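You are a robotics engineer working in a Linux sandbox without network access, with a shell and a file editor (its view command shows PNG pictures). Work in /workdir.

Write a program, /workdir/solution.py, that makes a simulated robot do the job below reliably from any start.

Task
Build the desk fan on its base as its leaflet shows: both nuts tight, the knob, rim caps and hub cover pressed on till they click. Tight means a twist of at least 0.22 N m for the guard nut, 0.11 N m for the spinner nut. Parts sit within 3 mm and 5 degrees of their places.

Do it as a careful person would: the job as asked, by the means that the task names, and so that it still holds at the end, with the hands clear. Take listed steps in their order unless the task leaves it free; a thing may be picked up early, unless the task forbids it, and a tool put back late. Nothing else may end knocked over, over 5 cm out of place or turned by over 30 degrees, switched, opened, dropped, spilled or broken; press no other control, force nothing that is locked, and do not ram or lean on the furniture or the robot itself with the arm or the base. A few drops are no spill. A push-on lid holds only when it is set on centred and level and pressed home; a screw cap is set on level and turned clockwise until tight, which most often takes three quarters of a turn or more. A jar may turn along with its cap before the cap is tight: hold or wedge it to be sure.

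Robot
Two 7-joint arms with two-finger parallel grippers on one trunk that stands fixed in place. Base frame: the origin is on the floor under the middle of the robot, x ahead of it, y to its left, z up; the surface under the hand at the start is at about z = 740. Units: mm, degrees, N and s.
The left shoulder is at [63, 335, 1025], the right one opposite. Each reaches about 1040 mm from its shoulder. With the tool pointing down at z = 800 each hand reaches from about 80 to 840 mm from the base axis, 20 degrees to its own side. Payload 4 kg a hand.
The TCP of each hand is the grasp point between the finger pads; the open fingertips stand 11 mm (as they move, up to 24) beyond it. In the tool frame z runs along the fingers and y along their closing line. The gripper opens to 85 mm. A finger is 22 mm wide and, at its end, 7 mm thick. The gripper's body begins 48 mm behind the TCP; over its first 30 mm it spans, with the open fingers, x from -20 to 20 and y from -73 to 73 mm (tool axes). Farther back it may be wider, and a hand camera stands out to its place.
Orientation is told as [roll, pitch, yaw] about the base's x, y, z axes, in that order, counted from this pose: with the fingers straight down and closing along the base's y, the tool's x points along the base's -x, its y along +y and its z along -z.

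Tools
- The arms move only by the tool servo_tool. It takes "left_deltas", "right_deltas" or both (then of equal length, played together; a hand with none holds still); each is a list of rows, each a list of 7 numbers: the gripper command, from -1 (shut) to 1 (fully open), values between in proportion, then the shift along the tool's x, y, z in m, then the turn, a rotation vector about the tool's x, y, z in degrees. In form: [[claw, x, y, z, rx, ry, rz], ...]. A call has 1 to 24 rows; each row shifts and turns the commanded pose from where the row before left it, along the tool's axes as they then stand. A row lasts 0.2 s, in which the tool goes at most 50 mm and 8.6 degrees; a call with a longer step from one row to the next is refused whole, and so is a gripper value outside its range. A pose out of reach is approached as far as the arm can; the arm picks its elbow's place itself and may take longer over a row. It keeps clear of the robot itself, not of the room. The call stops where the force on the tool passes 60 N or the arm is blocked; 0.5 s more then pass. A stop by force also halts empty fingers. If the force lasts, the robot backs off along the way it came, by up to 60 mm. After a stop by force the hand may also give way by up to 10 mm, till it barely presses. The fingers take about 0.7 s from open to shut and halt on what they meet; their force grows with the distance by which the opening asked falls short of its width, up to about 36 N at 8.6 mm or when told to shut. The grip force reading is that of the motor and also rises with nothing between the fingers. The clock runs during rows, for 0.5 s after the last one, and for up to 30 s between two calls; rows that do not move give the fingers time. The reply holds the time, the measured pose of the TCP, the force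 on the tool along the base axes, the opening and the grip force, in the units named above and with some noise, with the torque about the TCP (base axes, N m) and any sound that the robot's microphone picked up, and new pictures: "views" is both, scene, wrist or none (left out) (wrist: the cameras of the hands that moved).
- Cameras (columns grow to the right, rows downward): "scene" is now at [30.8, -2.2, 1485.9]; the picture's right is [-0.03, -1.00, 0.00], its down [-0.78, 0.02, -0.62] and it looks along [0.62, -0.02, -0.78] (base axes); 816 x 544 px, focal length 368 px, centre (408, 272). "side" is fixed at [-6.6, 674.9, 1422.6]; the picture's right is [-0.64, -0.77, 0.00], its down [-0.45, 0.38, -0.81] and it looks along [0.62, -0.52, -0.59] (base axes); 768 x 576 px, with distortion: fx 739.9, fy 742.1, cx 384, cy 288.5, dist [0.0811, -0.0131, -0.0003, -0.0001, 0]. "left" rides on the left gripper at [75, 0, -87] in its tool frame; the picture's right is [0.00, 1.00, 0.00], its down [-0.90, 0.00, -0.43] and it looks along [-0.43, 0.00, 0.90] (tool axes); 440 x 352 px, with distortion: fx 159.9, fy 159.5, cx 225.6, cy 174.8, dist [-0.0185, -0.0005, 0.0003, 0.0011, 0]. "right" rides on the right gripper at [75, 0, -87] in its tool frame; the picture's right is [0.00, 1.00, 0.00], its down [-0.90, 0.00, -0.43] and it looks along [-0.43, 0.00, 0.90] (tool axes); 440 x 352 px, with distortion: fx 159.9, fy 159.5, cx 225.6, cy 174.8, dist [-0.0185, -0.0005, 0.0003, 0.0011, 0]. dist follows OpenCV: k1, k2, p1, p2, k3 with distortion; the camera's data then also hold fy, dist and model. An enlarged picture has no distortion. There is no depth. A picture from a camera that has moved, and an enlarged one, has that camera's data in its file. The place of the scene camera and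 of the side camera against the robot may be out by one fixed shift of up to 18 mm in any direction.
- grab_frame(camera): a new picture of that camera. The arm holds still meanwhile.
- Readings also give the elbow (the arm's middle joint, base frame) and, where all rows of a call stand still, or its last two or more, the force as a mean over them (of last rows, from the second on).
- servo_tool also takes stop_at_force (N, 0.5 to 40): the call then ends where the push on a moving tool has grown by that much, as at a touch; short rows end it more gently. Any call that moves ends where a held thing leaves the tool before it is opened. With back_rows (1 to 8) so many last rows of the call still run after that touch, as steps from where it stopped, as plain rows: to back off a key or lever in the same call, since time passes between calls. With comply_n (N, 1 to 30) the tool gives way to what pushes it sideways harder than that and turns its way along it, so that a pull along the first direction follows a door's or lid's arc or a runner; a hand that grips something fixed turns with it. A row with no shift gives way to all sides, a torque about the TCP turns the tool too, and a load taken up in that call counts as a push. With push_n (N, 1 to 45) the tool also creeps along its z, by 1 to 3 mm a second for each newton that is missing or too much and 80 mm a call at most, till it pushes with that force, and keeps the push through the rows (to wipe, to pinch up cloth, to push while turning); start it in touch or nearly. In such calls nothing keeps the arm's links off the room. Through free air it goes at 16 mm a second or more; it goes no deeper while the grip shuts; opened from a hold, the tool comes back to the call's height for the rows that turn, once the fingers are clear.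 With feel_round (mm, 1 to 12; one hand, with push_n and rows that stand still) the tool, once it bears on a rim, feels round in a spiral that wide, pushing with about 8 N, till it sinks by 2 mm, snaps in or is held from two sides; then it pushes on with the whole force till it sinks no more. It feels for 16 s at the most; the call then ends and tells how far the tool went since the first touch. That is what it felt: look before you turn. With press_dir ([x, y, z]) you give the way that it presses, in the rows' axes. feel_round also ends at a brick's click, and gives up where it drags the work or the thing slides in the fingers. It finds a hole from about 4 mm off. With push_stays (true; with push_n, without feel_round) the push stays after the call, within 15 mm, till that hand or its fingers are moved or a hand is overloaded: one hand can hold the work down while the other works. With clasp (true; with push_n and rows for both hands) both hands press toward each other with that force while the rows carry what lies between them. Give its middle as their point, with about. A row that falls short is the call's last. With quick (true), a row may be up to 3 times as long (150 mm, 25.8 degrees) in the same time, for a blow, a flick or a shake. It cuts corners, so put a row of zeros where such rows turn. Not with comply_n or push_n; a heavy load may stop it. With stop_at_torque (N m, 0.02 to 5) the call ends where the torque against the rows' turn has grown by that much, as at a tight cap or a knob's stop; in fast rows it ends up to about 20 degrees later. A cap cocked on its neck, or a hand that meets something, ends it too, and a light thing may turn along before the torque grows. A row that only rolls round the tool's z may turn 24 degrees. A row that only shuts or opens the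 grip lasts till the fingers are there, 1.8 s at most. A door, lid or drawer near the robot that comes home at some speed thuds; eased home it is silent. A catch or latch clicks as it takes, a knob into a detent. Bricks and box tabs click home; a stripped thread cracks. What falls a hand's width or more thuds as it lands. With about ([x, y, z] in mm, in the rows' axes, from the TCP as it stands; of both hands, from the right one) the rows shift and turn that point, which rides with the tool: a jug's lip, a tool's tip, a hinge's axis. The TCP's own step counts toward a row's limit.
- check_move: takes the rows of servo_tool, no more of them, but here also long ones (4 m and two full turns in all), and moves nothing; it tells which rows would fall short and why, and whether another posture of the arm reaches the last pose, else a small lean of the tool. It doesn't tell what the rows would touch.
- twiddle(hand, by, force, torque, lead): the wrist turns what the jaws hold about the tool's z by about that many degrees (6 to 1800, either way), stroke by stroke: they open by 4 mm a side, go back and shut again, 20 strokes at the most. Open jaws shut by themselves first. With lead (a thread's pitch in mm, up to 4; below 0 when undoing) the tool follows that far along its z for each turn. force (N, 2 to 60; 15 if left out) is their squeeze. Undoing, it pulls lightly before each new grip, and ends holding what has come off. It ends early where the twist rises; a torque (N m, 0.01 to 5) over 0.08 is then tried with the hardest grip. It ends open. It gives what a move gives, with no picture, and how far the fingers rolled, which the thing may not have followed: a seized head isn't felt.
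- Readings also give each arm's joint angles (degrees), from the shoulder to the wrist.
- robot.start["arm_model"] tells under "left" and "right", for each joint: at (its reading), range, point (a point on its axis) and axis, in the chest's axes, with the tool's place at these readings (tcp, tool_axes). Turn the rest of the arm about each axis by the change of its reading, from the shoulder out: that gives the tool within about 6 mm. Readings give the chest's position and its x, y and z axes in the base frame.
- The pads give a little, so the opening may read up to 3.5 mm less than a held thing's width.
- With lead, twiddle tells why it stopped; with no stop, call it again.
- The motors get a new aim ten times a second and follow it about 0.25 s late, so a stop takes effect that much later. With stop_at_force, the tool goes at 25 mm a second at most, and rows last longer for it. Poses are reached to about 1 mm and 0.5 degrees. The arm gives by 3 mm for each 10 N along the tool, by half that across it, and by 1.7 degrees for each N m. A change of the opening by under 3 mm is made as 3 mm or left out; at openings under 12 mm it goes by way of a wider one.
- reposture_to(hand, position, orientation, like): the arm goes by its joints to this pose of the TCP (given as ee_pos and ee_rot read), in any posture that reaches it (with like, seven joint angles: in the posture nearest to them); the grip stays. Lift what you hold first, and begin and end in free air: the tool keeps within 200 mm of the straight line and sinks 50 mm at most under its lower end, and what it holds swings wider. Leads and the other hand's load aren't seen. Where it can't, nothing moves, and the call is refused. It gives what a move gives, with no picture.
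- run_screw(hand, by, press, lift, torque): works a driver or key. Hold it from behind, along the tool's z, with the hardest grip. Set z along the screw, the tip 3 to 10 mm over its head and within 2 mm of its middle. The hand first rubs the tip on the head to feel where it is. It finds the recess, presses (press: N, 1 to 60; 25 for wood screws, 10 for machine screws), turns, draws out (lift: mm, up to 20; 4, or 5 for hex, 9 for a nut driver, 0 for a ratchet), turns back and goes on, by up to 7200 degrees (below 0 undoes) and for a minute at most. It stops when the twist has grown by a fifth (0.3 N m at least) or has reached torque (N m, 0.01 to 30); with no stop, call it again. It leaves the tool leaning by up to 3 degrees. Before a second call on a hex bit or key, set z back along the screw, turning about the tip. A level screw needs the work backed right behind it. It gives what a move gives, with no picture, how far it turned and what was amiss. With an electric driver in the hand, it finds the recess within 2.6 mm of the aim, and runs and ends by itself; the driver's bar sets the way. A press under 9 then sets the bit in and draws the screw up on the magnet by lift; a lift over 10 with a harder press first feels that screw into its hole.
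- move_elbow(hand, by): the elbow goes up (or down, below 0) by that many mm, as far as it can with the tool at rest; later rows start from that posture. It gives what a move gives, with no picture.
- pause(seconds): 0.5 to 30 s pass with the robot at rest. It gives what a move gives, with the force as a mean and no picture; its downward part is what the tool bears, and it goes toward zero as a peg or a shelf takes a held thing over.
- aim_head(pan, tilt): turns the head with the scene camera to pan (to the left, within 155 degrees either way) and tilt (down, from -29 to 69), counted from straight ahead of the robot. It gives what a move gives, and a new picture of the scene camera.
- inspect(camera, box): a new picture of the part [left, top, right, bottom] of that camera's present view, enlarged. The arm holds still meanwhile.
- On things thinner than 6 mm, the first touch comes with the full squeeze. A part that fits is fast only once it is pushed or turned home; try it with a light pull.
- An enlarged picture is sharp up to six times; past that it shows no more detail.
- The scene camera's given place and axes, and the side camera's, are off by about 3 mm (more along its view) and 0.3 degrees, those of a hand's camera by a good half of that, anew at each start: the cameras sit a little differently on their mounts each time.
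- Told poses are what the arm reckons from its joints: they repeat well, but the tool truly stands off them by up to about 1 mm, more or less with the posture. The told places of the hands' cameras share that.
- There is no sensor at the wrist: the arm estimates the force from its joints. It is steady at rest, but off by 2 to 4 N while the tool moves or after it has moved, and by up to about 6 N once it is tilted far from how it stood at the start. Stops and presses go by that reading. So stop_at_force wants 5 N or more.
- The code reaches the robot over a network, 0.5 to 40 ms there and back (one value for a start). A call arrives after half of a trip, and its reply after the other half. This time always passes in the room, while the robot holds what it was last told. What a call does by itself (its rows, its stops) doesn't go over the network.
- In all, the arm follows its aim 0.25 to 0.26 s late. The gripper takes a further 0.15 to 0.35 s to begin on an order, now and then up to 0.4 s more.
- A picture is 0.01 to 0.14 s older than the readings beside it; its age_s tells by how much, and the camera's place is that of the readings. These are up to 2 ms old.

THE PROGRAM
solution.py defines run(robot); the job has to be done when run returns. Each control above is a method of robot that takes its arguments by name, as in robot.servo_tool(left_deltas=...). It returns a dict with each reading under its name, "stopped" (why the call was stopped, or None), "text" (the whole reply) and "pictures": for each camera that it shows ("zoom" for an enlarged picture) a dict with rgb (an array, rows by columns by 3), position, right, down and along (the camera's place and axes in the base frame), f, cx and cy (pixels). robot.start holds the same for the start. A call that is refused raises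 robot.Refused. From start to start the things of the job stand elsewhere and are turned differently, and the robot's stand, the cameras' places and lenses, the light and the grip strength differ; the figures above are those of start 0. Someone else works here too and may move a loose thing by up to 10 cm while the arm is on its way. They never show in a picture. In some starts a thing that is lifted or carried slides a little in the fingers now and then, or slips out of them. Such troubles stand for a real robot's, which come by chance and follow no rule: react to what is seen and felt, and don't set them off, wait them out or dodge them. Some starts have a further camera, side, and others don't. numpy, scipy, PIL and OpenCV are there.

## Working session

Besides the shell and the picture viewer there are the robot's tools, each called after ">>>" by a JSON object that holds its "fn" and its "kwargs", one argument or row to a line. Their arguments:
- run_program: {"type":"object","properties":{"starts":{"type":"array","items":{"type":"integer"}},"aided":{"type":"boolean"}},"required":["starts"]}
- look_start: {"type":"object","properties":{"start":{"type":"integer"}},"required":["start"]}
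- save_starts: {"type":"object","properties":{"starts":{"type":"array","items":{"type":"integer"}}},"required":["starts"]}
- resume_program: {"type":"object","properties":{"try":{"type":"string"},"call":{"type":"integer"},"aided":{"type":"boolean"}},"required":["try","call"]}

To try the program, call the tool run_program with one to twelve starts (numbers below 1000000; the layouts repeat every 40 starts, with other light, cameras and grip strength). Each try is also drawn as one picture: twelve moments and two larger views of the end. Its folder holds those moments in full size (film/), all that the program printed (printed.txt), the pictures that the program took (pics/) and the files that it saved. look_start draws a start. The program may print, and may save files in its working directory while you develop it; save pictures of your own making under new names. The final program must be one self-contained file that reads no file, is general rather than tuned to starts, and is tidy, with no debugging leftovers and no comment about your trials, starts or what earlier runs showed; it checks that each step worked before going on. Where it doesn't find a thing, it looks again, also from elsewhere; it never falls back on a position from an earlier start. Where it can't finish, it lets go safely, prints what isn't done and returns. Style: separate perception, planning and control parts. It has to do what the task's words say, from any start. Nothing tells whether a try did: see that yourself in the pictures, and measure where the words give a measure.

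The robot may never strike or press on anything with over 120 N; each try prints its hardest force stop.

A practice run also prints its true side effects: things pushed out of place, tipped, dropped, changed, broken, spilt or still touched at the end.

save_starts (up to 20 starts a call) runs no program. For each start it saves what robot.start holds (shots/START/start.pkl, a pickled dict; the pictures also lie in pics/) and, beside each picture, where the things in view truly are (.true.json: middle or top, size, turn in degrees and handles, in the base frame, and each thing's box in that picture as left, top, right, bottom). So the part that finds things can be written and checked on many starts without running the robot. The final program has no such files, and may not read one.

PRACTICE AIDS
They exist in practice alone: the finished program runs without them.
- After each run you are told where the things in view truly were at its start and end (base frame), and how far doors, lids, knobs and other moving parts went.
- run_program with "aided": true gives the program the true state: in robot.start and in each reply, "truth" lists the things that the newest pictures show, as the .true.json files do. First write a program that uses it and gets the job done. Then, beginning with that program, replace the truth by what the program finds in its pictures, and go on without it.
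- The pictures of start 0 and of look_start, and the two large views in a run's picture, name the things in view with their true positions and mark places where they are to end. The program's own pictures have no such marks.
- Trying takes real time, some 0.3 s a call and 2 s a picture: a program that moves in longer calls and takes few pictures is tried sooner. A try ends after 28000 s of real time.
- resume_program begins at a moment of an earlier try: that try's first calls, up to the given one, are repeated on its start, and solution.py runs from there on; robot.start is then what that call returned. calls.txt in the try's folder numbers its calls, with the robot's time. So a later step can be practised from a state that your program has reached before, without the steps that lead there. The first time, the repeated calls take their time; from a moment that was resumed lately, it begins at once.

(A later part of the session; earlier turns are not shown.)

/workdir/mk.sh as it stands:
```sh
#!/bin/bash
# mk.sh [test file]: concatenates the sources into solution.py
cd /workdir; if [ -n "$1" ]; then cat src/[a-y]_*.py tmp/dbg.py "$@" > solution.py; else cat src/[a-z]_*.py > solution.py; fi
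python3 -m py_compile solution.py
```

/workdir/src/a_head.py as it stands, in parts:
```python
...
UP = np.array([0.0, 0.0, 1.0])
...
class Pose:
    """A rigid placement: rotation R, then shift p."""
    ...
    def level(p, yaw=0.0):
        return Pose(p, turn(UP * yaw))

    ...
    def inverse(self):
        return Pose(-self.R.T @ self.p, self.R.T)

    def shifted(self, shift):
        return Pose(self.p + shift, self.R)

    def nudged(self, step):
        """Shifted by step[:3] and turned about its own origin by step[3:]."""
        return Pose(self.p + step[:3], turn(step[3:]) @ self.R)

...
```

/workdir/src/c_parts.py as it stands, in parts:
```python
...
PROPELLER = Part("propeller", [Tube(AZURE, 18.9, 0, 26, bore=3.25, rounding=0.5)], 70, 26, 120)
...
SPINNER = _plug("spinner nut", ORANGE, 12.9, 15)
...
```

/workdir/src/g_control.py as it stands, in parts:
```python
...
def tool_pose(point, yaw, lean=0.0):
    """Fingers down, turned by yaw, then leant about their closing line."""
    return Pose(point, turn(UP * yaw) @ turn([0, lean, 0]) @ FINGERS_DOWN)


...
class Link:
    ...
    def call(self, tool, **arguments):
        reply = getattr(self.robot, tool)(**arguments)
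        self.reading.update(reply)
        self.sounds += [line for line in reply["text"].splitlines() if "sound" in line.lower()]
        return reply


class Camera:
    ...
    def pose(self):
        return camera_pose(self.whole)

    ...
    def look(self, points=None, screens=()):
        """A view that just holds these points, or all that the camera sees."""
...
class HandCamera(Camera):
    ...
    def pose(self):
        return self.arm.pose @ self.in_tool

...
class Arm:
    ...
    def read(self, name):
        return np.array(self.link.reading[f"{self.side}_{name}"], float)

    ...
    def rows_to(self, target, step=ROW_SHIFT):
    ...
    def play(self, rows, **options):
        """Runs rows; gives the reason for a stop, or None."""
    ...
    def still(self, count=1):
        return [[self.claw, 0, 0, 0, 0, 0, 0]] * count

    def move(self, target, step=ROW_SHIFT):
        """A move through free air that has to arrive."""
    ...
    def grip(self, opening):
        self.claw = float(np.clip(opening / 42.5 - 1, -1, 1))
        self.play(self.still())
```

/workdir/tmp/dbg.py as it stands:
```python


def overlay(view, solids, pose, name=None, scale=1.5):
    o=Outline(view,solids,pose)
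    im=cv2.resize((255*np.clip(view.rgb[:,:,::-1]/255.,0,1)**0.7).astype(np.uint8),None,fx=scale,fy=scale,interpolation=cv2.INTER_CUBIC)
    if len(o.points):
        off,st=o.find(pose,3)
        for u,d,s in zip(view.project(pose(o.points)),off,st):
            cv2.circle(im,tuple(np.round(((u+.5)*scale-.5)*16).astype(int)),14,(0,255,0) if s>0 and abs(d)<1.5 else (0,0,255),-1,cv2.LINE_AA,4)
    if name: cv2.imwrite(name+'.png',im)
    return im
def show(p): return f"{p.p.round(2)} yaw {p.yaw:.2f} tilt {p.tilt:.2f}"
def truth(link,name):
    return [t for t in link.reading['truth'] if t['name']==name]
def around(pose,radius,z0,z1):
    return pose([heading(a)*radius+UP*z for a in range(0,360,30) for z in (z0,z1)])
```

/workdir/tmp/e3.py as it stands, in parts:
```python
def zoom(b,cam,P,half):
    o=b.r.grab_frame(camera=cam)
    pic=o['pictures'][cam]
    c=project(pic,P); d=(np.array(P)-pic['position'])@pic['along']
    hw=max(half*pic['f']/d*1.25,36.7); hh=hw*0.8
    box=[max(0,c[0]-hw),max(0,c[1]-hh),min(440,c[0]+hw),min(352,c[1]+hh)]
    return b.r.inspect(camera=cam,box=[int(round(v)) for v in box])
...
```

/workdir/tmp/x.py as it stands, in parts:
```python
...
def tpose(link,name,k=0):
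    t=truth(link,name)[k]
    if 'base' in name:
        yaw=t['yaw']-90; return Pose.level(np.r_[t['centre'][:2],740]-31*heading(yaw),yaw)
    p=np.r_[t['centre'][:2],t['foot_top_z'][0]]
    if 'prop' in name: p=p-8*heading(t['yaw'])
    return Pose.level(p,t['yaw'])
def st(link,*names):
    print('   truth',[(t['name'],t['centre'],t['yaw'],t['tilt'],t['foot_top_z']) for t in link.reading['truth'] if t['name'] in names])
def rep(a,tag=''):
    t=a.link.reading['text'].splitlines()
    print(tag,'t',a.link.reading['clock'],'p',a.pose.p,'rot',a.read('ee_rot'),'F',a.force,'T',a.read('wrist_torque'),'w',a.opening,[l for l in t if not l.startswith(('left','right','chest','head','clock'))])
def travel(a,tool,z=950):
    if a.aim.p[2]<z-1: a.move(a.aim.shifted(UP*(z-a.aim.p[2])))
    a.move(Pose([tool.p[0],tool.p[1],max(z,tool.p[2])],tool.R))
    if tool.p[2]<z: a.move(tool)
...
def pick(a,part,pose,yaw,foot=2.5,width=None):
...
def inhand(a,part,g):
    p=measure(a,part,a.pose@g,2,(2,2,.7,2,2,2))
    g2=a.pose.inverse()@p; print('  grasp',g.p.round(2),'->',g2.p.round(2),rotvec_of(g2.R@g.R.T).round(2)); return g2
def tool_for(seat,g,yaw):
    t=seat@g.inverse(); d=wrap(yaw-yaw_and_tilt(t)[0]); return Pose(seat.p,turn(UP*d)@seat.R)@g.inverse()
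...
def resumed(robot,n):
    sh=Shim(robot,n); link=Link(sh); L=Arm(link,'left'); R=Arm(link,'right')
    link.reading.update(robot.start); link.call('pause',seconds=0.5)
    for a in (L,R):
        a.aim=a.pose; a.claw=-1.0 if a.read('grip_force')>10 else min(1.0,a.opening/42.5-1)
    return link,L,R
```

```bash
cd /workdir
cat > tmp/e10.py <<'EOF'
def run(robot):
    link,L,R=resumed(robot,0)
    seat=Pose.level((479.5,42.5,840),-171.5)
    r=link.call('twiddle',hand='left',by=270,force=15,torque=0.05,lead=1.0); rep(L,'twiddle'); print( r['stopped'])
    L.aim=L.pose; L.claw=66/42.5-1
    L.move(tool_pose([479.5,42.5,L.pose.p[2]],200))
    L.grip(0); L.play(L.still(3),push_n=20); rep(L,'push')
    for k in range(45):
        s=L.play([[-1,0,0,0,0,0,4]]+L.still(2),push_n=20)
        t=link.reading['text'].splitlines()
        print(k,L.read('ee_rot'),L.pose.p,L.force,L.read('wrist_torque'),[l for l in t if not l.startswith(('left','right','chest','head','clock'))])
        if k%5==4: L.camera.look(around(seat,40,-12,10)); st(link,'guard nut','desk fan base')
EOF
./mk.sh tmp/x.py tmp/e10.py
```

```text
(no output)
```

>>> {"fn": "resume_program", "kwargs": {
  "try": "010_start0",
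  "call": 105,
  "aided": true
}}

```text
start 0: the program ran to its end; ended at 423 s after 59 calls; force stops 0; side effects: dfan rear is still touched; dfan nut is still touched; picture: runs/012_start0/film.png
truly, at the start (base frame, mm): desk fan base middle [599.0, 59.0, 818.0], turned -82.0 degrees; pegged fan guard middle [623.0, 307.0, 770.0], turned -82.0 degrees; fan propeller middle [545.0, -171.0, 757.0], turned -91.0 degrees; domed fan guard middle [640.0, -323.0, 767.0], turned -91.0 degrees; guard nut middle [657.0, 453.0, 750.0], turned -82.0 degrees; spinner nut middle [587.0, 443.0, 751.0], turned -82.0 degrees; rim cap middle [480.0, 371.0, 751.0], turned -82.0 degrees; rim cap middle [487.0, 322.0, 751.0], turned -82.0 degrees; rim cap middle [495.0, 273.0, 751.0], turned -82.0 degrees; rim cap middle [502.0, 223.0, 751.0], turned -82.0 degrees; hub cover middle [711.0, -127.0, 752.0], turned -105.0 degrees; fan speed knob middle [474.0, 429.0, 752.0], turned 113.0 degrees; fan nuts tray middle [587.0, 342.0, 745.0], turned -82.0 degrees; fan blade tray middle [599.0, -250.0, 745.0], turned -91.0 degrees; teal t-shirt middle [864.0, 193.0, 788.0], its own corners (two of the hem, then the upper outer ends) [[770.0, 184.0, 749.0], [874.0, 212.0, 746.0], [783.0, 64.0, 756.0], [795.0, 252.0, 745.0]], the middle of its top edge [974.0, 160.0, 749.0], 12% lying open; laundry tub middle [872.0, 170.0, 782.0], turned -90.0 degrees
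truly, at the end (base frame, mm): desk fan base middle [465.0, 56.0, 818.0], turned -102.0 degrees; pegged fan guard middle [495.0, 50.0, 866.0], turned -103.0 degrees; fan propeller middle [545.0, -171.0, 757.0], turned -91.0 degrees; domed fan guard middle [640.0, -323.0, 767.0], turned -91.0 degrees; guard nut middle [495.0, 50.0, 851.0], turned -110.0 degrees; spinner nut middle [587.0, 443.0, 751.0], turned -82.0 degrees; rim cap middle [480.0, 371.0, 751.0], turned -82.0 degrees; rim cap middle [487.0, 322.0, 751.0], turned -82.0 degrees; rim cap middle [495.0, 273.0, 751.0], turned -82.0 degrees; rim cap middle [502.0, 223.0, 751.0], turned -82.0 degrees; hub cover middle [711.0, -127.0, 752.0], turned -105.0 degrees; fan speed knob middle [393.0, 72.0, 777.0], turned 61.0 degrees; fan blade tray middle [599.0, -250.0, 745.0], turned -91.0 degrees; fan nuts tray middle [587.0, 342.0, 745.0], turned -82.0 degrees; stock card middle [90.0, -567.0, 851.0], turned -176.0 degrees; teal t-shirt middle [864.0, 193.0, 788.0], its own corners (two of the hem, then the upper outer ends) [[770.0, 184.0, 749.0], [874.0, 212.0, 746.0], [783.0, 64.0, 756.0], [795.0, 252.0, 745.0]], the middle of its top edge [974.0, 160.0, 749.0], 12% lying open
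]
22 [ -0.4   0.4 109.4] [480.2  43.1 870.2] [-2.9  3.5 20.2] [0.34 0.34 0.84] []
23 [ -0.4   0.1 105.5] [480.4  42.6 869.5] [-2.7  3.  17.2] [0.06 0.43 0.95] []
24 [ -0.4  -0.1 100.8] [480.5  41.5 867.8] [-2.9  2.5 18.6] [0.   0.26 0.83] []
   truth [('desk fan base', [449.0, 39.0, 818.0], -82.0, 0, [740.0, 897.0]), ('guard nut', [480.0, 43.0, 851.0], -85.0, 0, [844.0, 857.0])]
25 [-0.2  0.2 96.9] [480.6  40.8 866.6] [-1.   2.5 19.5] [0.03 0.68 0.73] []
26 [-0.1  0.1 93. ] [480.2  39.6 866.8] [-1.9  0.8 20.7] [-0.18  0.64  0.65] []
27 [-0.2  0.1 88.9] [480.2  38.3 866.7] [-1.2 -0.2 19.3] [-0.08  0.64  0.63] []
28 [-0.2  0.3 84. ] [479.3  37.1 866.6] [-2.5 -1.  19.2] [0.09 0.74 0.44] []
29 [-0.2  0.1 81. ] [479.1  36.5 866.8] [-3.9 -2.5 22.3] [0.1  0.9  0.74] []
   truth [('desk fan base', [449.0, 39.0, 818.0], -82.0, 0, [740.0, 897.0]), ('guard nut', [480.0, 43.0, 851.0], -85.0, 0, [844.0, 857.0])]
30 [-0.1  0.  76.9] [478.9  36.6 866.8] [-4.8 -3.3 20.3] [0.   0.38 0.59] []
31 [-0.2  0.2 73.4] [478.6  37.4 866.9] [-3.5 -2.3 19.9] [0.08 0.53 0.9 ] []
32 [-0.1 -0.1 69.1] [479.8  39.4 866.7] [-4.1 -2.6 18.8] [0.05 0.07 0.79] []
33 [-0.1 -0.1 65.4] [479.   38.8 866.8] [-3.8 -2.  19.3] [0.36 0.69 0.84] []
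34 [-0.1 -0.1 61.3] [478.2  38.6 866.7] [-5.5 -1.6 22.2] [0.74 0.8  0.83] []
   truth [('desk fan base', [452.0, 46.0, 818.0], -88.0, 0, [740.0, 897.0]), ('guard nut', [483.0, 47.0, 851.0], -95.0, 0, [844.0, 857.0])]
35 [-0.1  0.  56.4] [476.8  37.6 866.8] [-7.7 -2.1 20.2] [0.54 0.5  0.49] []
36 [-0.1  0.  52.4] [475.6  37.5 866.9] [-7.4 -1.4 21.1] [0.54 1.13 0.38] []
37 [ 0.  -0.1 48.4] [475.4  38.7 867. ] [-8.4  0.4 20.4] [0.11 0.57 0.53] []
38 [ 0.   0.  44.8] [474.4  39.  866.9] [-10.    0.1  19.1] [0.04 0.59 0.55] []
39 [ 0.   0.  40.7] [475.1  40.7 867. ] [-9.1  2.2 19.2] [0.05 0.46 0.52] []
   truth [('desk fan base', [456.0, 52.0, 818.0], -93.0, 0, [740.0, 897.0]), ('guard nut', [487.0, 51.0, 851.0], -101.0, 0, [844.0, 857.0])]
40 [ 0.  -0.2 36.9] [476.6  43.  866.8] [-9.7  4.6 21.7] [0.1  0.22 0.93] []
41 [ 0.  -0.5 33.4] [478.6  44.7 866.8] [-6.9  7.5 20.3] [0.41 0.12 0.9 ] []
42 [ 0.  -0.5 29.1] [479.7  41.  866.8] [-2.4  3.1 17.9] [-0.34  0.37  0.53] []
43 [-0.1 -0.7 24.2] [477.2  41.8 867.1] [-7.6  4.8 19.1] [-0.05  0.19  0.24] []
44 [ 0.1 -0.4 20.6] [476.   42.7 867.4] [-9.8  6.2 20.7] [0.19 0.35 0.6 ] []
   truth [('desk fan base', [465.0, 56.0, 818.0], -102.0, 0, [740.0, 897.0]), ('guard nut', [495.0, 50.0, 851.0], -110.0, 0, [844.0, 857.0])]
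```

```bash
cd /workdir && cut -c1-220 runs/012_start0/printed.txt
```

```text
twiddle t 364.8 p [479.7  44.1 872.7] rot [ -1.1   0.3 114.3] F [ 0.4 -1.3  0.7] T [0.23 0.18 0.02] w 66.7 ['fingers rolled: 270.0', 'strokes: 7']
None
push t 370.7 p [479.2  43.5 873.3] rot [  -0.2    0.6 -159.8] F [-4.8  6.3 20. ] T [0.15 0.28 0.13] w 45.3 []
0 [  -0.3    0.5 -164. ] [479.3  43.6 873.1] [-2.7  6.2 20.4] [0.17 0.6  0.14] []
1 [  -0.3    0.4 -167.7] [479.4  43.6 872.9] [-3.3  4.7 18.8] [0.58 0.34 0.14] []
2 [  -0.4    0.4 -171.9] [479.6  43.7 872.6] [-3.9  5.6 19.3] [0.28 0.31 0.16] []
3 [  -0.5    0.4 -175.8] [479.7  43.7 872.4] [-4.1  5.6 19. ] [0.26 0.18 0.32] []
4 [ -0.5   0.4 179.9] [479.9  43.7 872.1] [-4.2  6.2 18.3] [0.24 0.33 0.21] []
   truth [('desk fan base', [449.0, 39.0, 818.0], -82.0, 0, [740.0, 897.0]), ('guard nut', [480.0, 44.0, 851.0], -13.0, 0, [845.0, 858.0])]
5 [ -0.4   0.4 176.1] [480.1  43.7 872. ] [-5.4  7.3 18.1] [-0.03  0.05  0.17] []
6 [ -0.5   0.3 172.1] [480.2  43.7 871.8] [-4.5  6.2 19.6] [0.12 0.24 0.05] []
7 [ -0.3   0.3 168.2] [480.2  43.7 871.6] [-5.8  7.1 19.6] [-0.02  0.18  0.31] []
8 [ -0.4   0.2 164.3] [480.3  43.6 871.5] [-4.4  6.  19.6] [0.24 0.2  0.24] []
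9 [ -0.6   0.4 160.2] [480.4  43.5 871.4] [-3.9  6.  20.2] [0.08 0.44 0.18] []
   truth [('desk fan base', [449.0, 39.0, 818.0], -82.0, 0, [740.0, 897.0]), ('guard nut', [480.0, 44.0, 851.0], -34.0, 0, [844.0, 857.0])]
10 [ -0.4   0.3 156.2] [480.5  43.5 871.3] [-1.9  5.2 19.5] [0.3  0.37 0.17] []
11 [ -0.5   0.5 151.9] [480.4  43.5 871.2] [-2.9  5.3 20.2] [0.13 0.33 0.1 ] []
12 [ -0.4   0.4 148. ] [480.5  43.4 871.2] [-3.3  5.2 19.3] [0.36 0.12 0.16] []
13 [ -0.4   0.4 144.4] [480.5  43.4 871.2] [-4.8  6.  20.3] [0.29 0.04 0.24] []
14 [ -0.4   0.3 140.4] [480.5  43.4 871.1] [-4.5  5.5 21. ] [0.32 0.12 0.26] []
   truth [('desk fan base', [449.0, 39.0, 818.0], -82.0, 0, [740.0, 897.0]), ('guard nut', [480.0, 43.0, 851.0], -54.0, 0, [844.0, 857.0])]
15 [ -0.4   0.4 136.3] [480.5  43.3 871.1] [-3.7  4.6 20.4] [0.45 0.2  0.04] []
16 [ -0.4   0.3 132.1] [480.5  43.3 871. ] [-2.4  6.1 20.2] [0.12 0.4  0.16] []
17 [ -0.4   0.3 128.5] [480.5  43.3 870.9] [-1.6  6.1 19.5] [0.06 0.49 0.33] []
18 [ -0.4   0.3 124.8] [480.5  43.3 870.9] [-2.9  6.7 20.8] [-0.19  0.39  0.46] []
19 [ -0.3   0.2 120.6] [480.3  43.3 870.7] [-2.4  7.3 20.3] [-0.19  0.25  0.48] []
   truth [('desk fan base', [449.0, 39.0, 818.0], -82.0, 0, [740.0, 897.0]), ('guard nut', [480.0, 43.0, 851.0], -73.0, 0, [844.0, 857.0])]
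20 [ -0.4   0.3 117.3] [480.2  43.3 870.6] [-3.1  5.8 19.2] [-0.08  0.19  0.72] []
21 [ -0.3   0.1 113.1] [480.3  43.1 870.3] [-2.9  4.5 20.5] [0.09 0.46 0.66] []
22 [ -0.4   0.4 109.4] [480.2  43.1 870.2] [-2.9  3.5 20.2] [0.34 0.34 0.84] []
23 [ -0.4   0.1 105.5] [480.4  42.6 869.5] [-2.7  3.  17.2] [0.06 0.43 0.95] []
24 [ -0.4  -0.1 100.8] [480.5  41.5 867.8] [-2.9  2.5 18.6] [0.   0.26 0.83] []
   truth [('desk fan base', [449.0, 39.0, 818.0], -82.0, 0, [740.0, 897.0]), ('guard nut', [480.0, 43.0, 851.0], -85.0, 0, [844.0, 857.0])]
25 [-0.2  0.2 96.9] [480.6  40.8 866.6] [-1.   2.5 19.5] [0.03 0.68 0.73] []
26 [-0.1  0.1 93. ] [480.2  39.6 866.8] [-1.9  0.8 20.7] [-0.18  0.64  0.65] []
27 [-0.2  0.1 88.9] [480.2  38.3 866.7] [-1.2 -0.2 19.3] [-0.08  0.64  0.63] []
28 [-0.2  0.3 84. ] [479.3  37.1 866.6] [-2.5 -1.  19.2] [0.09 0.74 0.44] []
29 [-0.2  0.1 81. ] [479.1  36.5 866.8] [-3.9 -2.5 22.3] [0.1  0.9  0.74] []
   truth [('desk fan base', [449.0, 39.0, 818.0], -82.0, 0, [740.0, 897.0]), ('guard nut', [480.0, 43.0, 851.0], -85.0, 0, [844.0, 857.0])]
30 [-0.1  0.  76.9] [478.9  36.6 866.8] [-4.8 -3.3 20.3] [0.   0.38 0.59] []
31 [-0.2  0.2 73.4] [478.6  37.4 866.9] [-3.5 -2.3 19.9] [0.08 0.53 0.9 ] []
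32 [-0.1 -0.1 69.1] [479.8  39.4 866.7] [-4.1 -2.6 18.8] [0.05 0.07 0.79] []
33 [-0.1 -0.1 65.4] [479.   38.8 866.8] [-3.8 -2.  19.3] [0.36 0.69 0.84] []
34 [-0.1 -0.1 61.3] [478.2  38.6 866.7] [-5.5 -1.6 22.2] [0.74 0.8  0.83] []
   truth [('desk fan base', [452.0, 46.0, 818.0], -88.0, 0, [740.0, 897.0]), ('guard nut', [483.0, 47.0, 851.0], -95.0, 0, [844.0, 857.0])]
35 [-0.1  0.  56.4] [476.8  37.6 866.8] [-7.7 -2.1 20.2] [0.54 0.5  0.49] []
36 [-0.1  0.  52.4] [475.6  37.5 866.9] [-7.4 -1.4 21.1] [0.54 1.13 0.38] []
37 [ 0.  -0.1 48.4] [475.4  38.7 867. ] [-8.4  0.4 20.4] [0.11 0.57 0.53] []
38 [ 0.   0.  44.8] [474.4  39.  866.9] [-10.    0.1  19.1] [0.04 0.59 0.55] []
39 [ 0.   0.  40.7] [475.1  40.7 867. ] [-9.1  2.2 19.2] [0.05 0.46 0.52] []
   truth [('desk fan base', [456.0, 52.0, 818.0], -93.0, 0, [740.0, 897.0]), ('guard nut', [487.0, 51.0, 851.0], -101.0, 0, [844.0, 857.0])]
40 [ 0.  -0.2 36.9] [476.6  43.  866.8] [-9.7  4.6 21.7] [0.1  0.22 0.93] []
41 [ 0.  -0.5 33.4] [478.6  44.7 866.8] [-6.9  7.5 20.3] [0.41 0.12 0.9 ] []
42 [ 0.  -0.5 29.1] [479.7  41.  866.8] [-2.4  3.1 17.9] [-0.34  0.37  0.53] []
43 [-0.1 -0.7 24.2] [477.2  41.8 867.1] [-7.6  4.8 19.1] [-0.05  0.19  0.24] []
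44 [ 0.1 -0.4 20.6] [476.   42.7 867.4] [-9.8  6.2 20.7] [0.19 0.35 0.6 ] []
   truth [('desk fan base', [465.0, 56.0, 818.0], -102.0, 0, [740.0, 897.0]), ('guard nut', [495.0, 50.0, 851.0], -110.0, 0, [844.0, 857.0])]
```

```bash
cd /workdir
cat > tmp/e11.py <<'EOF'
def tz(link,a,n=6):
    v=[]
    for i in range(n):
        link.call('pause',seconds=0.5); v.append(a.read('wrist_torque')[2])
    print('   tz',np.round(v,2),'mean',round(np.mean(v),3)); return np.mean(v)
def run(robot):
    link,L,R=resumed(robot,0)
    L.camera.mount=Pose().nudged(np.array([-0.64,-0.67,0.29,-0.04,-0.04,-0.01]))
    seat=Pose.level((479.5,42.5,840),-171.5)
    r=link.call('twiddle',hand='left',by=720,lead=1.0); rep(L,'twiddle'); print( r['stopped'])
    L.camera.look(around(seat,40,-12,10)); st(link,'guard nut','desk fan base')
    L.aim=L.pose; L.claw=66/42.5-1
    L.move(tool_pose([479.5,42.5,L.pose.p[2]],110))
    L.grip(0); t0=tz(link,L)
    s=L.play(L.still(3)+[[-1,0,0,0,0,0,2]]*21,push_n=15,stop_at_torque=0.4); rep(L,'tight'); tz(link,L)
    L.camera.look(around(seat,40,-12,10)); st(link,'guard nut','desk fan base')
    L.grip(66); tz(link,L)
    L.move(L.aim.shifted(UP*90))
    L.camera.look(around(seat,40,-12,10)); st(link,'guard nut','desk fan base')
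    L.move(tool_pose([400,400,1000],90))
    # prop
    pr=tpose(link,'fan propeller') if truth(link,'fan propeller') else None
    if pr is None:
        link.call('grab_frame',camera='scene'); pr=tpose(link,'fan propeller')
    g=pick(R,PROPELLER,pr,-90,foot=15.5)
    s2=seat.shifted(UP*57)
    travel(R,tool_for(s2.shifted(UP*25),g,-90),980); g=inhand(R,PROPELLER,g)
    R.move(tool_for(s2.shifted(UP*3),g,-90),step=12); rep(R,'above')
    R.play(R.rows_to(tool_for(s2.shifted(-UP*42),g,-90),2),stop_at_force=6); rep(R,'down'); print(seat.inverse()((R.pose@g).p).round(1)); R.camera.look(around(seat,40,0,60)); st(link,'fan propeller')
    R.grip(56); R.move(R.aim.shifted(UP*60),step=15); R.camera.look(around(seat,80,0,60)); st(link,'fan propeller','desk fan base')
    R.move(tool_pose([400,-350,1000],-90))
    link.call('grab_frame',camera='scene'); sn=tpose(link,'spinner nut')
    g=pick(L,SPINNER,sn,90)
    travel(L,tool_for(s2.shifted(UP*25),g,90),980); g=inhand(L,SPINNER,g)
    L.move(tool_for(s2.shifted(UP*3),g,90),step=12); rep(L,'above')
    L.play(L.rows_to(tool_for(s2.shifted(-UP*14),g,90),1.5),stop_at_force=6); rep(L,'down'); print(seat.inverse()((L.pose@g).p).round(1)); L.camera.look(around(seat,40,0,60)); st(link,'fan propeller','spinner nut')
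    r=link.call('twiddle',hand='left',by=360,lead=1.0); rep(L,'twiddle'); print( r['stopped'])
    L.camera.look(around(seat,80,0,60)); st(link,'fan propeller','spinner nut','desk fan base')
EOF
./mk.sh tmp/x.py tmp/e11.py
```

```text
(no output)
```

>>> {"fn": "resume_program", "kwargs": {
  "try": "010_start0",
  "call": 105,
  "aided": true
}}

```text
start 0: the program crashed; ended at 398 s after 34 calls; force stops 0; side effects: none; picture: runs/013_start0/film.png
truly, at the start (base frame, mm): desk fan base middle [599.0, 59.0, 818.0], turned -82.0 degrees; pegged fan guard middle [623.0, 307.0, 770.0], turned -82.0 degrees; fan propeller middle [545.0, -171.0, 757.0], turned -91.0 degrees; domed fan guard middle [640.0, -323.0, 767.0], turned -91.0 degrees; guard nut middle [657.0, 453.0, 750.0], turned -82.0 degrees; spinner nut middle [587.0, 443.0, 751.0], turned -82.0 degrees; rim cap middle [480.0, 371.0, 751.0], turned -82.0 degrees; rim cap middle [487.0, 322.0, 751.0], turned -82.0 degrees; rim cap middle [495.0, 273.0, 751.0], turned -82.0 degrees; rim cap middle [502.0, 223.0, 751.0], turned -82.0 degrees; hub cover middle [711.0, -127.0, 752.0], turned -105.0 degrees; fan speed knob middle [474.0, 429.0, 752.0], turned 113.0 degrees; fan nuts tray middle [587.0, 342.0, 745.0], turned -82.0 degrees; fan blade tray middle [599.0, -250.0, 745.0], turned -91.0 degrees; teal t-shirt middle [864.0, 193.0, 788.0], its own corners (two of the hem, then the upper outer ends) [[770.0, 184.0, 749.0], [874.0, 212.0, 746.0], [783.0, 64.0, 756.0], [795.0, 252.0, 745.0]], the middle of its top edge [974.0, 160.0, 749.0], 12% lying open; laundry tub middle [872.0, 170.0, 782.0], turned -90.0 degrees
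truly, at the end (base frame, mm): desk fan base middle [448.0, 44.0, 818.0], turned -92.0 degrees; pegged fan guard middle [479.0, 42.0, 866.0], turned -93.0 degrees; fan propeller middle [545.0, -171.0, 757.0], turned -91.0 degrees; domed fan guard middle [640.0, -323.0, 767.0], turned -91.0 degrees; guard nut middle [479.0, 43.0, 851.0], turned -91.0 degrees; spinner nut middle [587.0, 443.0, 751.0], turned -82.0 degrees; rim cap middle [480.0, 371.0, 751.0], turned -82.0 degrees; rim cap middle [487.0, 322.0, 751.0], turned -82.0 degrees; rim cap middle [495.0, 273.0, 751.0], turned -82.0 degrees; rim cap middle [502.0, 223.0, 751.0], turned -82.0 degrees; hub cover middle [711.0, -127.0, 752.0], turned -105.0 degrees; fan speed knob middle [374.0, 47.0, 777.0], turned 71.0 degrees; fan blade tray middle [599.0, -250.0, 745.0], turned -91.0 degrees; fan nuts tray middle [587.0, 342.0, 745.0], turned -82.0 degrees; desk fan leaflet middle [881.0, -224.0, 873.0], turned -88.0 degrees
twiddle t 359.4 p [478.7  43.5 872.1] rot [   1.3    0.7 -106.6] F [ 0.8 -0.9  1.3] T [0.16 0.25 0.18] w 66.7 ['fingers rolled: 375.0', 'strokes: 7', 'stopped: it turns too hard, or the strokes slip, at about 0.80 N m']
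it turns too hard, or the strokes slip, at about 0.80 N m
   truth [('desk fan base', [448.0, 46.0, 818.0], -93.0, 0, [740.0, 897.0]), ('guard nut', [479.0, 45.0, 851.0], -92.0, 0, [844.0, 857.0])]
   tz [ 0.27 -0.13  0.02  0.    0.29 -0.01] mean 0.073
tight t 374.6 p [480.7  41.8 870.3] rot [ -0.3   0.5 103.7] F [-0.2 -1.8  1. ] T [ 0.22 -0.45  0.14] w 44.3 ['stopped in row 8 (left hand): the torque grew by the amount asked; the commanded pose is now the measured one']
   tz [0.39 0.4  0.1  0.19 0.24 0.09] mean 0.235
   truth [('desk fan base', [448.0, 44.0, 819.0], -92.0, 0, [740.0, 897.0]), ('guard nut', [479.0, 43.0, 851.0], -91.0, 0, [844.0, 857.0])]
   tz [0.07 0.08 0.07 0.07 0.06 0.07] mean 0.07
   truth [('desk fan base', [448.0, 44.0, 818.0], -92.0, 0, [740.0, 897.0]), ('guard nut', [479.0, 43.0, 851.0], -91.0, 0, [844.0, 857.0])]
  fit propeller [ 545.21 -161.76  743.89] yaw -90.95 tilt 0.00 0.63 0.68 79
solution.py:246: RuntimeWarning: invalid value encountered in sqrt
  return float(np.sqrt(57.0 ** 2 - ((opening - 11) / 2) ** 2) - 32.3)
Traceback (most recent call last):
  File "solution.py", line 745, in run
    g=pick(R,PROPELLER,pr,-90,foot=15.5)
  File "solution.py", line 691, in pick
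    a.move(tool_pose(pose.p+UP*(foot+fingertip(width)),yaw),step=15)
    ~~~~~~^^^^^^^^^^^^^^^^^^^^^^^^^^^^^^^^^^^^^^^^^^^^^^^^^^^^^^^^^^
  File "solution.py", line 629, in move
    stopped = self.play(self.rows_to(target, step) + self.still())
                        ~~~~~~~~~~~~^^^^^^^^^^^^^^
  File "solution.py", line 598, in rows_to
    count = int(np.ceil(max(np.linalg.norm(target.p - start.p) / step, 1e-3,
ValueError: cannot convert float NaN to integer
```

```bash
cd /workdir; cut -c1-320 runs/013_start0/printed.txt
```

```text
twiddle t 359.4 p [478.7  43.5 872.1] rot [   1.3    0.7 -106.6] F [ 0.8 -0.9  1.3] T [0.16 0.25 0.18] w 66.7 ['fingers rolled: 375.0', 'strokes: 7', 'stopped: it turns too hard, or the strokes slip, at about 0.80 N m']
it turns too hard, or the strokes slip, at about 0.80 N m
   truth [('desk fan base', [448.0, 46.0, 818.0], -93.0, 0, [740.0, 897.0]), ('guard nut', [479.0, 45.0, 851.0], -92.0, 0, [844.0, 857.0])]
   tz [ 0.27 -0.13  0.02  0.    0.29 -0.01] mean 0.073
tight t 374.6 p [480.7  41.8 870.3] rot [ -0.3   0.5 103.7] F [-0.2 -1.8  1. ] T [ 0.22 -0.45  0.14] w 44.3 ['stopped in row 8 (left hand): the torque grew by the amount asked; the commanded pose is now the measured one']
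   tz [0.39 0.4  0.1  0.19 0.24 0.09] mean 0.235
   truth [('desk fan base', [448.0, 44.0, 819.0], -92.0, 0, [740.0, 897.0]), ('guard nut', [479.0, 43.0, 851.0], -91.0, 0, [844.0, 857.0])]
   tz [0.07 0.08 0.07 0.07 0.06 0.07] mean 0.07
   truth [('desk fan base', [448.0, 44.0, 818.0], -92.0, 0, [740.0, 897.0]), ('guard nut', [479.0, 43.0, 851.0], -91.0, 0, [844.0, 857.0])]
  fit propeller [ 545.21 -161.76  743.89] yaw -90.95 tilt 0.00 0.63 0.68 79
solution.py:246: RuntimeWarning: invalid value encountered in sqrt
  return float(np.sqrt(57.0 ** 2 - ((opening - 11) / 2) ** 2) - 32.3)
Traceback (most recent call last):
  File "solution.py", line 745, in run
    g=pick(R,PROPELLER,pr,-90,foot=15.5)
  File "solution.py", line 691, in pick
    a.move(tool_pose(pose.p+UP*(foot+fingertip(width)),yaw),step=15)
    ~~~~~~^^^^^^^^^^^^^^^^^^^^^^^^^^^^^^^^^^^^^^^^^^^^^^^^^^^^^^^^^^
  File "solution.py", line 629, in move
    stopped = self.play(self.rows_to(target, step) + self.still())
                        ~~~~~~~~~~~~^^^^^^^^^^^^^^
  File "solution.py", line 598, in rows_to
    count = int(np.ceil(max(np.linalg.norm(target.p - start.p) / step, 1e-3,
ValueError: cannot convert float NaN to integer
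```

```bash
cd /workdir
tail -8 runs/013_start0/calls.txt; cat > tmp/e12.py <<'EOF'
def run(robot):
    link,L,R=resumed(robot,0)
    L.camera.mount=Pose().nudged(np.array([-0.64,-0.67,0.29,-0.04,-0.04,-0.01]))
    seat=Pose.level((479,42.5,840),-182)
    pr=Pose.level((545.2,-161.8,744),-91)
    g=pick(R,PROPELLER,pr,-90,foot=15.5,width=38)
    s2=seat.shifted(UP*57)
    travel(R,tool_for(s2.shifted(UP*25),g,-90),980); g=inhand(R,PROPELLER,g)
    R.move(tool_for(s2.shifted(UP*3),g,-90),step=12); rep(R,'above')
    R.play(R.rows_to(tool_for(s2.shifted(-UP*42),g,-90),4),stop_at_force=6); rep(R,'down'); print(seat.inverse()((R.pose@g).p).round(1)); R.camera.look(around(seat,40,0,60)); st(link,'fan propeller')
    R.grip(56); R.move(R.aim.shifted(UP*60),step=15); R.camera.look(around(seat,80,0,60)); st(link,'fan propeller','desk fan base')
    R.move(tool_pose([400,-350,1000],-90))
    sn=Pose.level((587,443,744))
    g=pick(L,SPINNER,sn,90)
    travel(L,tool_for(s2.shifted(UP*25),g,90),980); g=inhand(L,SPINNER,g)
    L.move(tool_for(s2.shifted(UP*3),g,90),step=12); rep(L,'above')
    L.play(L.rows_to(tool_for(s2.shifted(-UP*14),g,90),1.5),stop_at_force=6); rep(L,'down'); print(seat.inverse()((L.pose@g).p).round(1)); L.camera.look(around(seat,40,0,60)); st(link,'fan propeller','spinner nut')
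    r=link.call('twiddle',hand='left',by=360,lead=1.0); rep(L,'twiddle'); print( r['stopped'])
    L.camera.look(around(seat,80,0,60)); st(link,'fan propeller','spinner nut','desk fan base')
EOF
./mk.sh tmp/x.py tmp/e12.py
```

```text
132 389.5 s servo_tool
133 389.5 s inspect
134 392.2 s servo_tool
135 393.1 s servo_tool
136 395.8 s servo_tool
137 397.2 s servo_tool
138 397.2 s inspect
139 398.0 s servo_tool
```

>>> {"fn": "resume_program", "kwargs": {
  "try": "013_start0",
  "call": 138,
  "aided": true
}}

```text
start 0: the program ran to its end; ended at 472 s after 38 calls; force stops 0; side effects: none; picture: runs/014_start0/film.png
truly, at the start (base frame, mm): desk fan base middle [599.0, 59.0, 818.0], turned -82.0 degrees; pegged fan guard middle [623.0, 307.0, 770.0], turned -82.0 degrees; fan propeller middle [545.0, -171.0, 757.0], turned -91.0 degrees; domed fan guard middle [640.0, -323.0, 767.0], turned -91.0 degrees; guard nut middle [657.0, 453.0, 750.0], turned -82.0 degrees; spinner nut middle [587.0, 443.0, 751.0], turned -82.0 degrees; rim cap middle [480.0, 371.0, 751.0], turned -82.0 degrees; rim cap middle [487.0, 322.0, 751.0], turned -82.0 degrees; rim cap middle [495.0, 273.0, 751.0], turned -82.0 degrees; rim cap middle [502.0, 223.0, 751.0], turned -82.0 degrees; hub cover middle [711.0, -127.0, 752.0], turned -105.0 degrees; fan speed knob middle [474.0, 429.0, 752.0], turned 113.0 degrees; fan nuts tray middle [587.0, 342.0, 745.0], turned -82.0 degrees; fan blade tray middle [599.0, -250.0, 745.0], turned -91.0 degrees; teal t-shirt middle [864.0, 193.0, 788.0], its own corners (two of the hem, then the upper outer ends) [[770.0, 184.0, 749.0], [874.0, 212.0, 746.0], [783.0, 64.0, 756.0], [795.0, 252.0, 745.0]], the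 middle of its top edge [974.0, 160.0, 749.0], 12% lying open; laundry tub middle [872.0, 170.0, 782.0], turned -90.0 degrees
truly, at the end (base frame, mm): desk fan base middle [448.0, 44.0, 818.0], turned -92.0 degrees; pegged fan guard middle [479.0, 43.0, 866.0], turned -93.0 degrees; fan propeller middle [479.0, 35.0, 874.0], turned -89.0 degrees; domed fan guard middle [640.0, -323.0, 767.0], turned -91.0 degrees; guard nut middle [479.0, 43.0, 851.0], turned -91.0 degrees; spinner nut middle [479.0, 43.0, 900.0], turned -77.0 degrees; rim cap middle [480.0, 371.0, 751.0], turned -82.0 degrees; rim cap middle [487.0, 322.0, 751.0], turned -82.0 degrees; rim cap middle [495.0, 273.0, 751.0], turned -82.0 degrees; rim cap middle [502.0, 223.0, 751.0], turned -82.0 degrees; hub cover middle [711.0, -127.0, 752.0], turned -105.0 degrees; fan speed knob middle [374.0, 47.0, 777.0], turned 71.0 degrees; fan blade tray middle [599.0, -250.0, 745.0], turned -91.0 degrees; fan nuts tray middle [587.0, 342.0, 745.0], turned -82.0 degrees; stock card middle [90.0, -567.0, 851.0], turned -176.0 degrees; teal t-shirt middle [864.0, 193.0, 788.0], its own corners (two of the hem, then the upper outer ends) [[770.0, 184.0, 749.0], [874.0, 212.0, 746.0], [783.0, 64.0, 756.0], [795.0, 252.0, 745.0]], the middle of its top edge [974.0, 160.0, 749.0], 12% lying open
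  fit propeller [ 545.13 -161.79  743.81] yaw -90.95 tilt 0.00 0.64 0.66 79
gripped t 406.1 p [ 545.4 -162.1  782.2] rot [  0.1   0.1 -90.4] F [ 1.4 -1.   0.4] T [0.13 0.2  0.05] w 38.1 []
  fit propeller [ 545.53 -161.64  793.1 ] yaw -90.79 tilt 0.68 0.4 0.48 56
  grasp [ 0.25 -0.34 38.39] -> [-0.01 -0.54 39.5 ] [ 0.2   0.65 -0.16]
  fit propeller [479.96  42.28 921.76] yaw -90.65 tilt 0.34 0.3 0.38 55
  grasp [-0.01 -0.54 39.5 ] -> [-0.48 -0.41 39.35] [ 0.22 -0.37  0.16]
above t 413.1 p [479.9  43.1 939.1] rot [  0.4  -0.5 -90.1] F [-0.1 -0.5  1.7] T [ 0.1   0.04 -0.13] w 38.1 []
down t 416.3 p [479.1  43.7 899.4] rot [  0.1  -0.3 -90. ] F [-1.   0.5  2.5] T [-0.02  0.29 -0.08] w 38.1 ["stopped in row 12 (right hand): the force on the tool changed by as much as was asked; the commanded pose now lies on the row's line, as far along as the tool got"]
[ 0.3 -0.5 20.1]
   truth [('fan propeller', [479.0, 35.0, 874.0], -91.0, 0, [861.0, 887.0])]
   truth [('desk fan base', [448.0, 44.0, 818.0], -92.0, 0, [740.0, 897.0]), ('fan propeller', [479.0, 35.0, 874.0], -90.0, 0, [861.0, 887.0])]
  fit spinner nut [587.54 442.89 745.72] yaw 7.18 tilt 0.01 0.88 0.59 170
gripped t 429.4 p [587.4 443.  772.5] rot [ 0.1  0.  89.9] F [1.7 0.3 1.2] T [0.   0.3  0.18] w 25.7 []
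  fit spinner nut [588.28 442.38 796.83] yaw 7.36 tilt 2.14 0.95 0.94 97
  grasp [ 0.11 -0.18 26.78] -> [ 0.42 -0.28 26.07] [-1.15 -1.87 -0.17]
  fit spinner nut [478.57  42.72 922.35] yaw 7.66 tilt 0.83 1.0 0.96 96
  grasp [ 0.42 -0.28 26.07] -> [ 0.22 -0.02 25.97] [ 0.42 -0.79 -0.38]
above t 437.6 p [478.8  43.9 926.3] rot [-0.5  2.4 89.8] F [ 0.4 -0.5  3.3] T [0.16 0.2  0.23] w 25.7 []
down t 439.8 p [479.1  43.3 922. ] rot [-0.6  2.8 89.8] F [ 0.4 -0.6  2.5] T [0.03 0.18 0.29] w 25.7 ["stopped in row 8 (left hand): the force on the tool changed by as much as was asked; the commanded pose now lies on the row's line, as far along as the tool got"]
[-0.4  0.7 56.1]
   truth [('fan propeller', [479.0, 35.0, 874.0], -89.0, 0, [861.0, 887.0]), ('spinner nut', [479.0, 43.0, 901.0], -81.0, 0, [893.0, 908.0])]
twiddle t 472.0 p [478.8  43.9 920.4] rot [-1.4  2.7 90.2] F [1.6 0.1 0.6] T [0.07 0.34 0.21] w 38.4 ['fingers rolled: 360.0', 'strokes: 4']
None
   truth [('desk fan base', [448.0, 44.0, 818.0], -92.0, 0, [740.0, 897.0]), ('fan propeller', [479.0, 35.0, 874.0], -89.0, 0, [861.0, 887.0]), ('spinner nut', [479.0, 43.0, 900.0], -77.0, 0, [892.0, 907.0])]
```

```bash
cd /workdir; cut -c1-320 runs/014_start0/printed.txt
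```

```text
  fit propeller [ 545.13 -161.79  743.81] yaw -90.95 tilt 0.00 0.64 0.66 79
gripped t 406.1 p [ 545.4 -162.1  782.2] rot [  0.1   0.1 -90.4] F [ 1.4 -1.   0.4] T [0.13 0.2  0.05] w 38.1 []
  fit propeller [ 545.53 -161.64  793.1 ] yaw -90.79 tilt 0.68 0.4 0.48 56
  grasp [ 0.25 -0.34 38.39] -> [-0.01 -0.54 39.5 ] [ 0.2   0.65 -0.16]
  fit propeller [479.96  42.28 921.76] yaw -90.65 tilt 0.34 0.3 0.38 55
  grasp [-0.01 -0.54 39.5 ] -> [-0.48 -0.41 39.35] [ 0.22 -0.37  0.16]
above t 413.1 p [479.9  43.1 939.1] rot [  0.4  -0.5 -90.1] F [-0.1 -0.5  1.7] T [ 0.1   0.04 -0.13] w 38.1 []
down t 416.3 p [479.1  43.7 899.4] rot [  0.1  -0.3 -90. ] F [-1.   0.5  2.5] T [-0.02  0.29 -0.08] w 38.1 ["stopped in row 12 (right hand): the force on the tool changed by as much as was asked; the commanded pose now lies on the row's line, as far along as the tool got"]
[ 0.3 -0.5 20.1]
   truth [('fan propeller', [479.0, 35.0, 874.0], -91.0, 0, [861.0, 887.0])]
   truth [('desk fan base', [448.0, 44.0, 818.0], -92.0, 0, [740.0, 897.0]), ('fan propeller', [479.0, 35.0, 874.0], -90.0, 0, [861.0, 887.0])]
  fit spinner nut [587.54 442.89 745.72] yaw 7.18 tilt 0.01 0.88 0.59 170
gripped t 429.4 p [587.4 443.  772.5] rot [ 0.1  0.  89.9] F [1.7 0.3 1.2] T [0.   0.3  0.18] w 25.7 []
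  fit spinner nut [588.28 442.38 796.83] yaw 7.36 tilt 2.14 0.95 0.94 97
  grasp [ 0.11 -0.18 26.78] -> [ 0.42 -0.28 26.07] [-1.15 -1.87 -0.17]
  fit spinner nut [478.57  42.72 922.35] yaw 7.66 tilt 0.83 1.0 0.96 96
  grasp [ 0.42 -0.28 26.07] -> [ 0.22 -0.02 25.97] [ 0.42 -0.79 -0.38]
above t 437.6 p [478.8  43.9 926.3] rot [-0.5  2.4 89.8] F [ 0.4 -0.5  3.3] T [0.16 0.2  0.23] w 25.7 []
down t 439.8 p [479.1  43.3 922. ] rot [-0.6  2.8 89.8] F [ 0.4 -0.6  2.5] T [0.03 0.18 0.29] w 25.7 ["stopped in row 8 (left hand): the force on the tool changed by as much as was asked; the commanded pose now lies on the row's line, as far along as the tool got"]
[-0.4  0.7 56.1]
   truth [('fan propeller', [479.0, 35.0, 874.0], -89.0, 0, [861.0, 887.0]), ('spinner nut', [479.0, 43.0, 901.0], -81.0, 0, [893.0, 908.0])]
twiddle t 472.0 p [478.8  43.9 920.4] rot [-1.4  2.7 90.2] F [1.6 0.1 0.6] T [0.07 0.34 0.21] w 38.4 ['fingers rolled: 360.0', 'strokes: 4']
None
   truth [('desk fan base', [448.0, 44.0, 818.0], -92.0, 0, [740.0, 897.0]), ('fan propeller', [479.0, 35.0, 874.0], -89.0, 0, [861.0, 887.0]), ('spinner nut', [479.0, 43.0, 900.0], -77.0, 0, [892.0, 907.0])]
```

```bash
cd /workdir
tail -2 runs/014_start0/calls.txt; cat > tmp/e13.py <<'EOF'
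def run(robot):
    link,L,R=resumed(robot,0)
    seat=Pose.level((479,42.8,840),-182)
    z=919.0
    for k in range(9):
        L.grip(36)
        L.move(tool_pose([479,42.8,z],L.aim.yaw*0+150)); L.move(tool_pose([479,42.8,z],290))
        L.grip(0)
        s=L.play([[-1,0,0,0.00006,0,0,22]]*13,stop_at_torque=0.2); rep(L,'stroke'); z-=0.8
        L.camera.look(around(seat,80,0,60)); st(link,'fan propeller','spinner nut','desk fan base')
EOF
./mk.sh tmp/x.py tmp/e13.py
```

```text
175 472.0 s twiddle
176 472.0 s inspect
```

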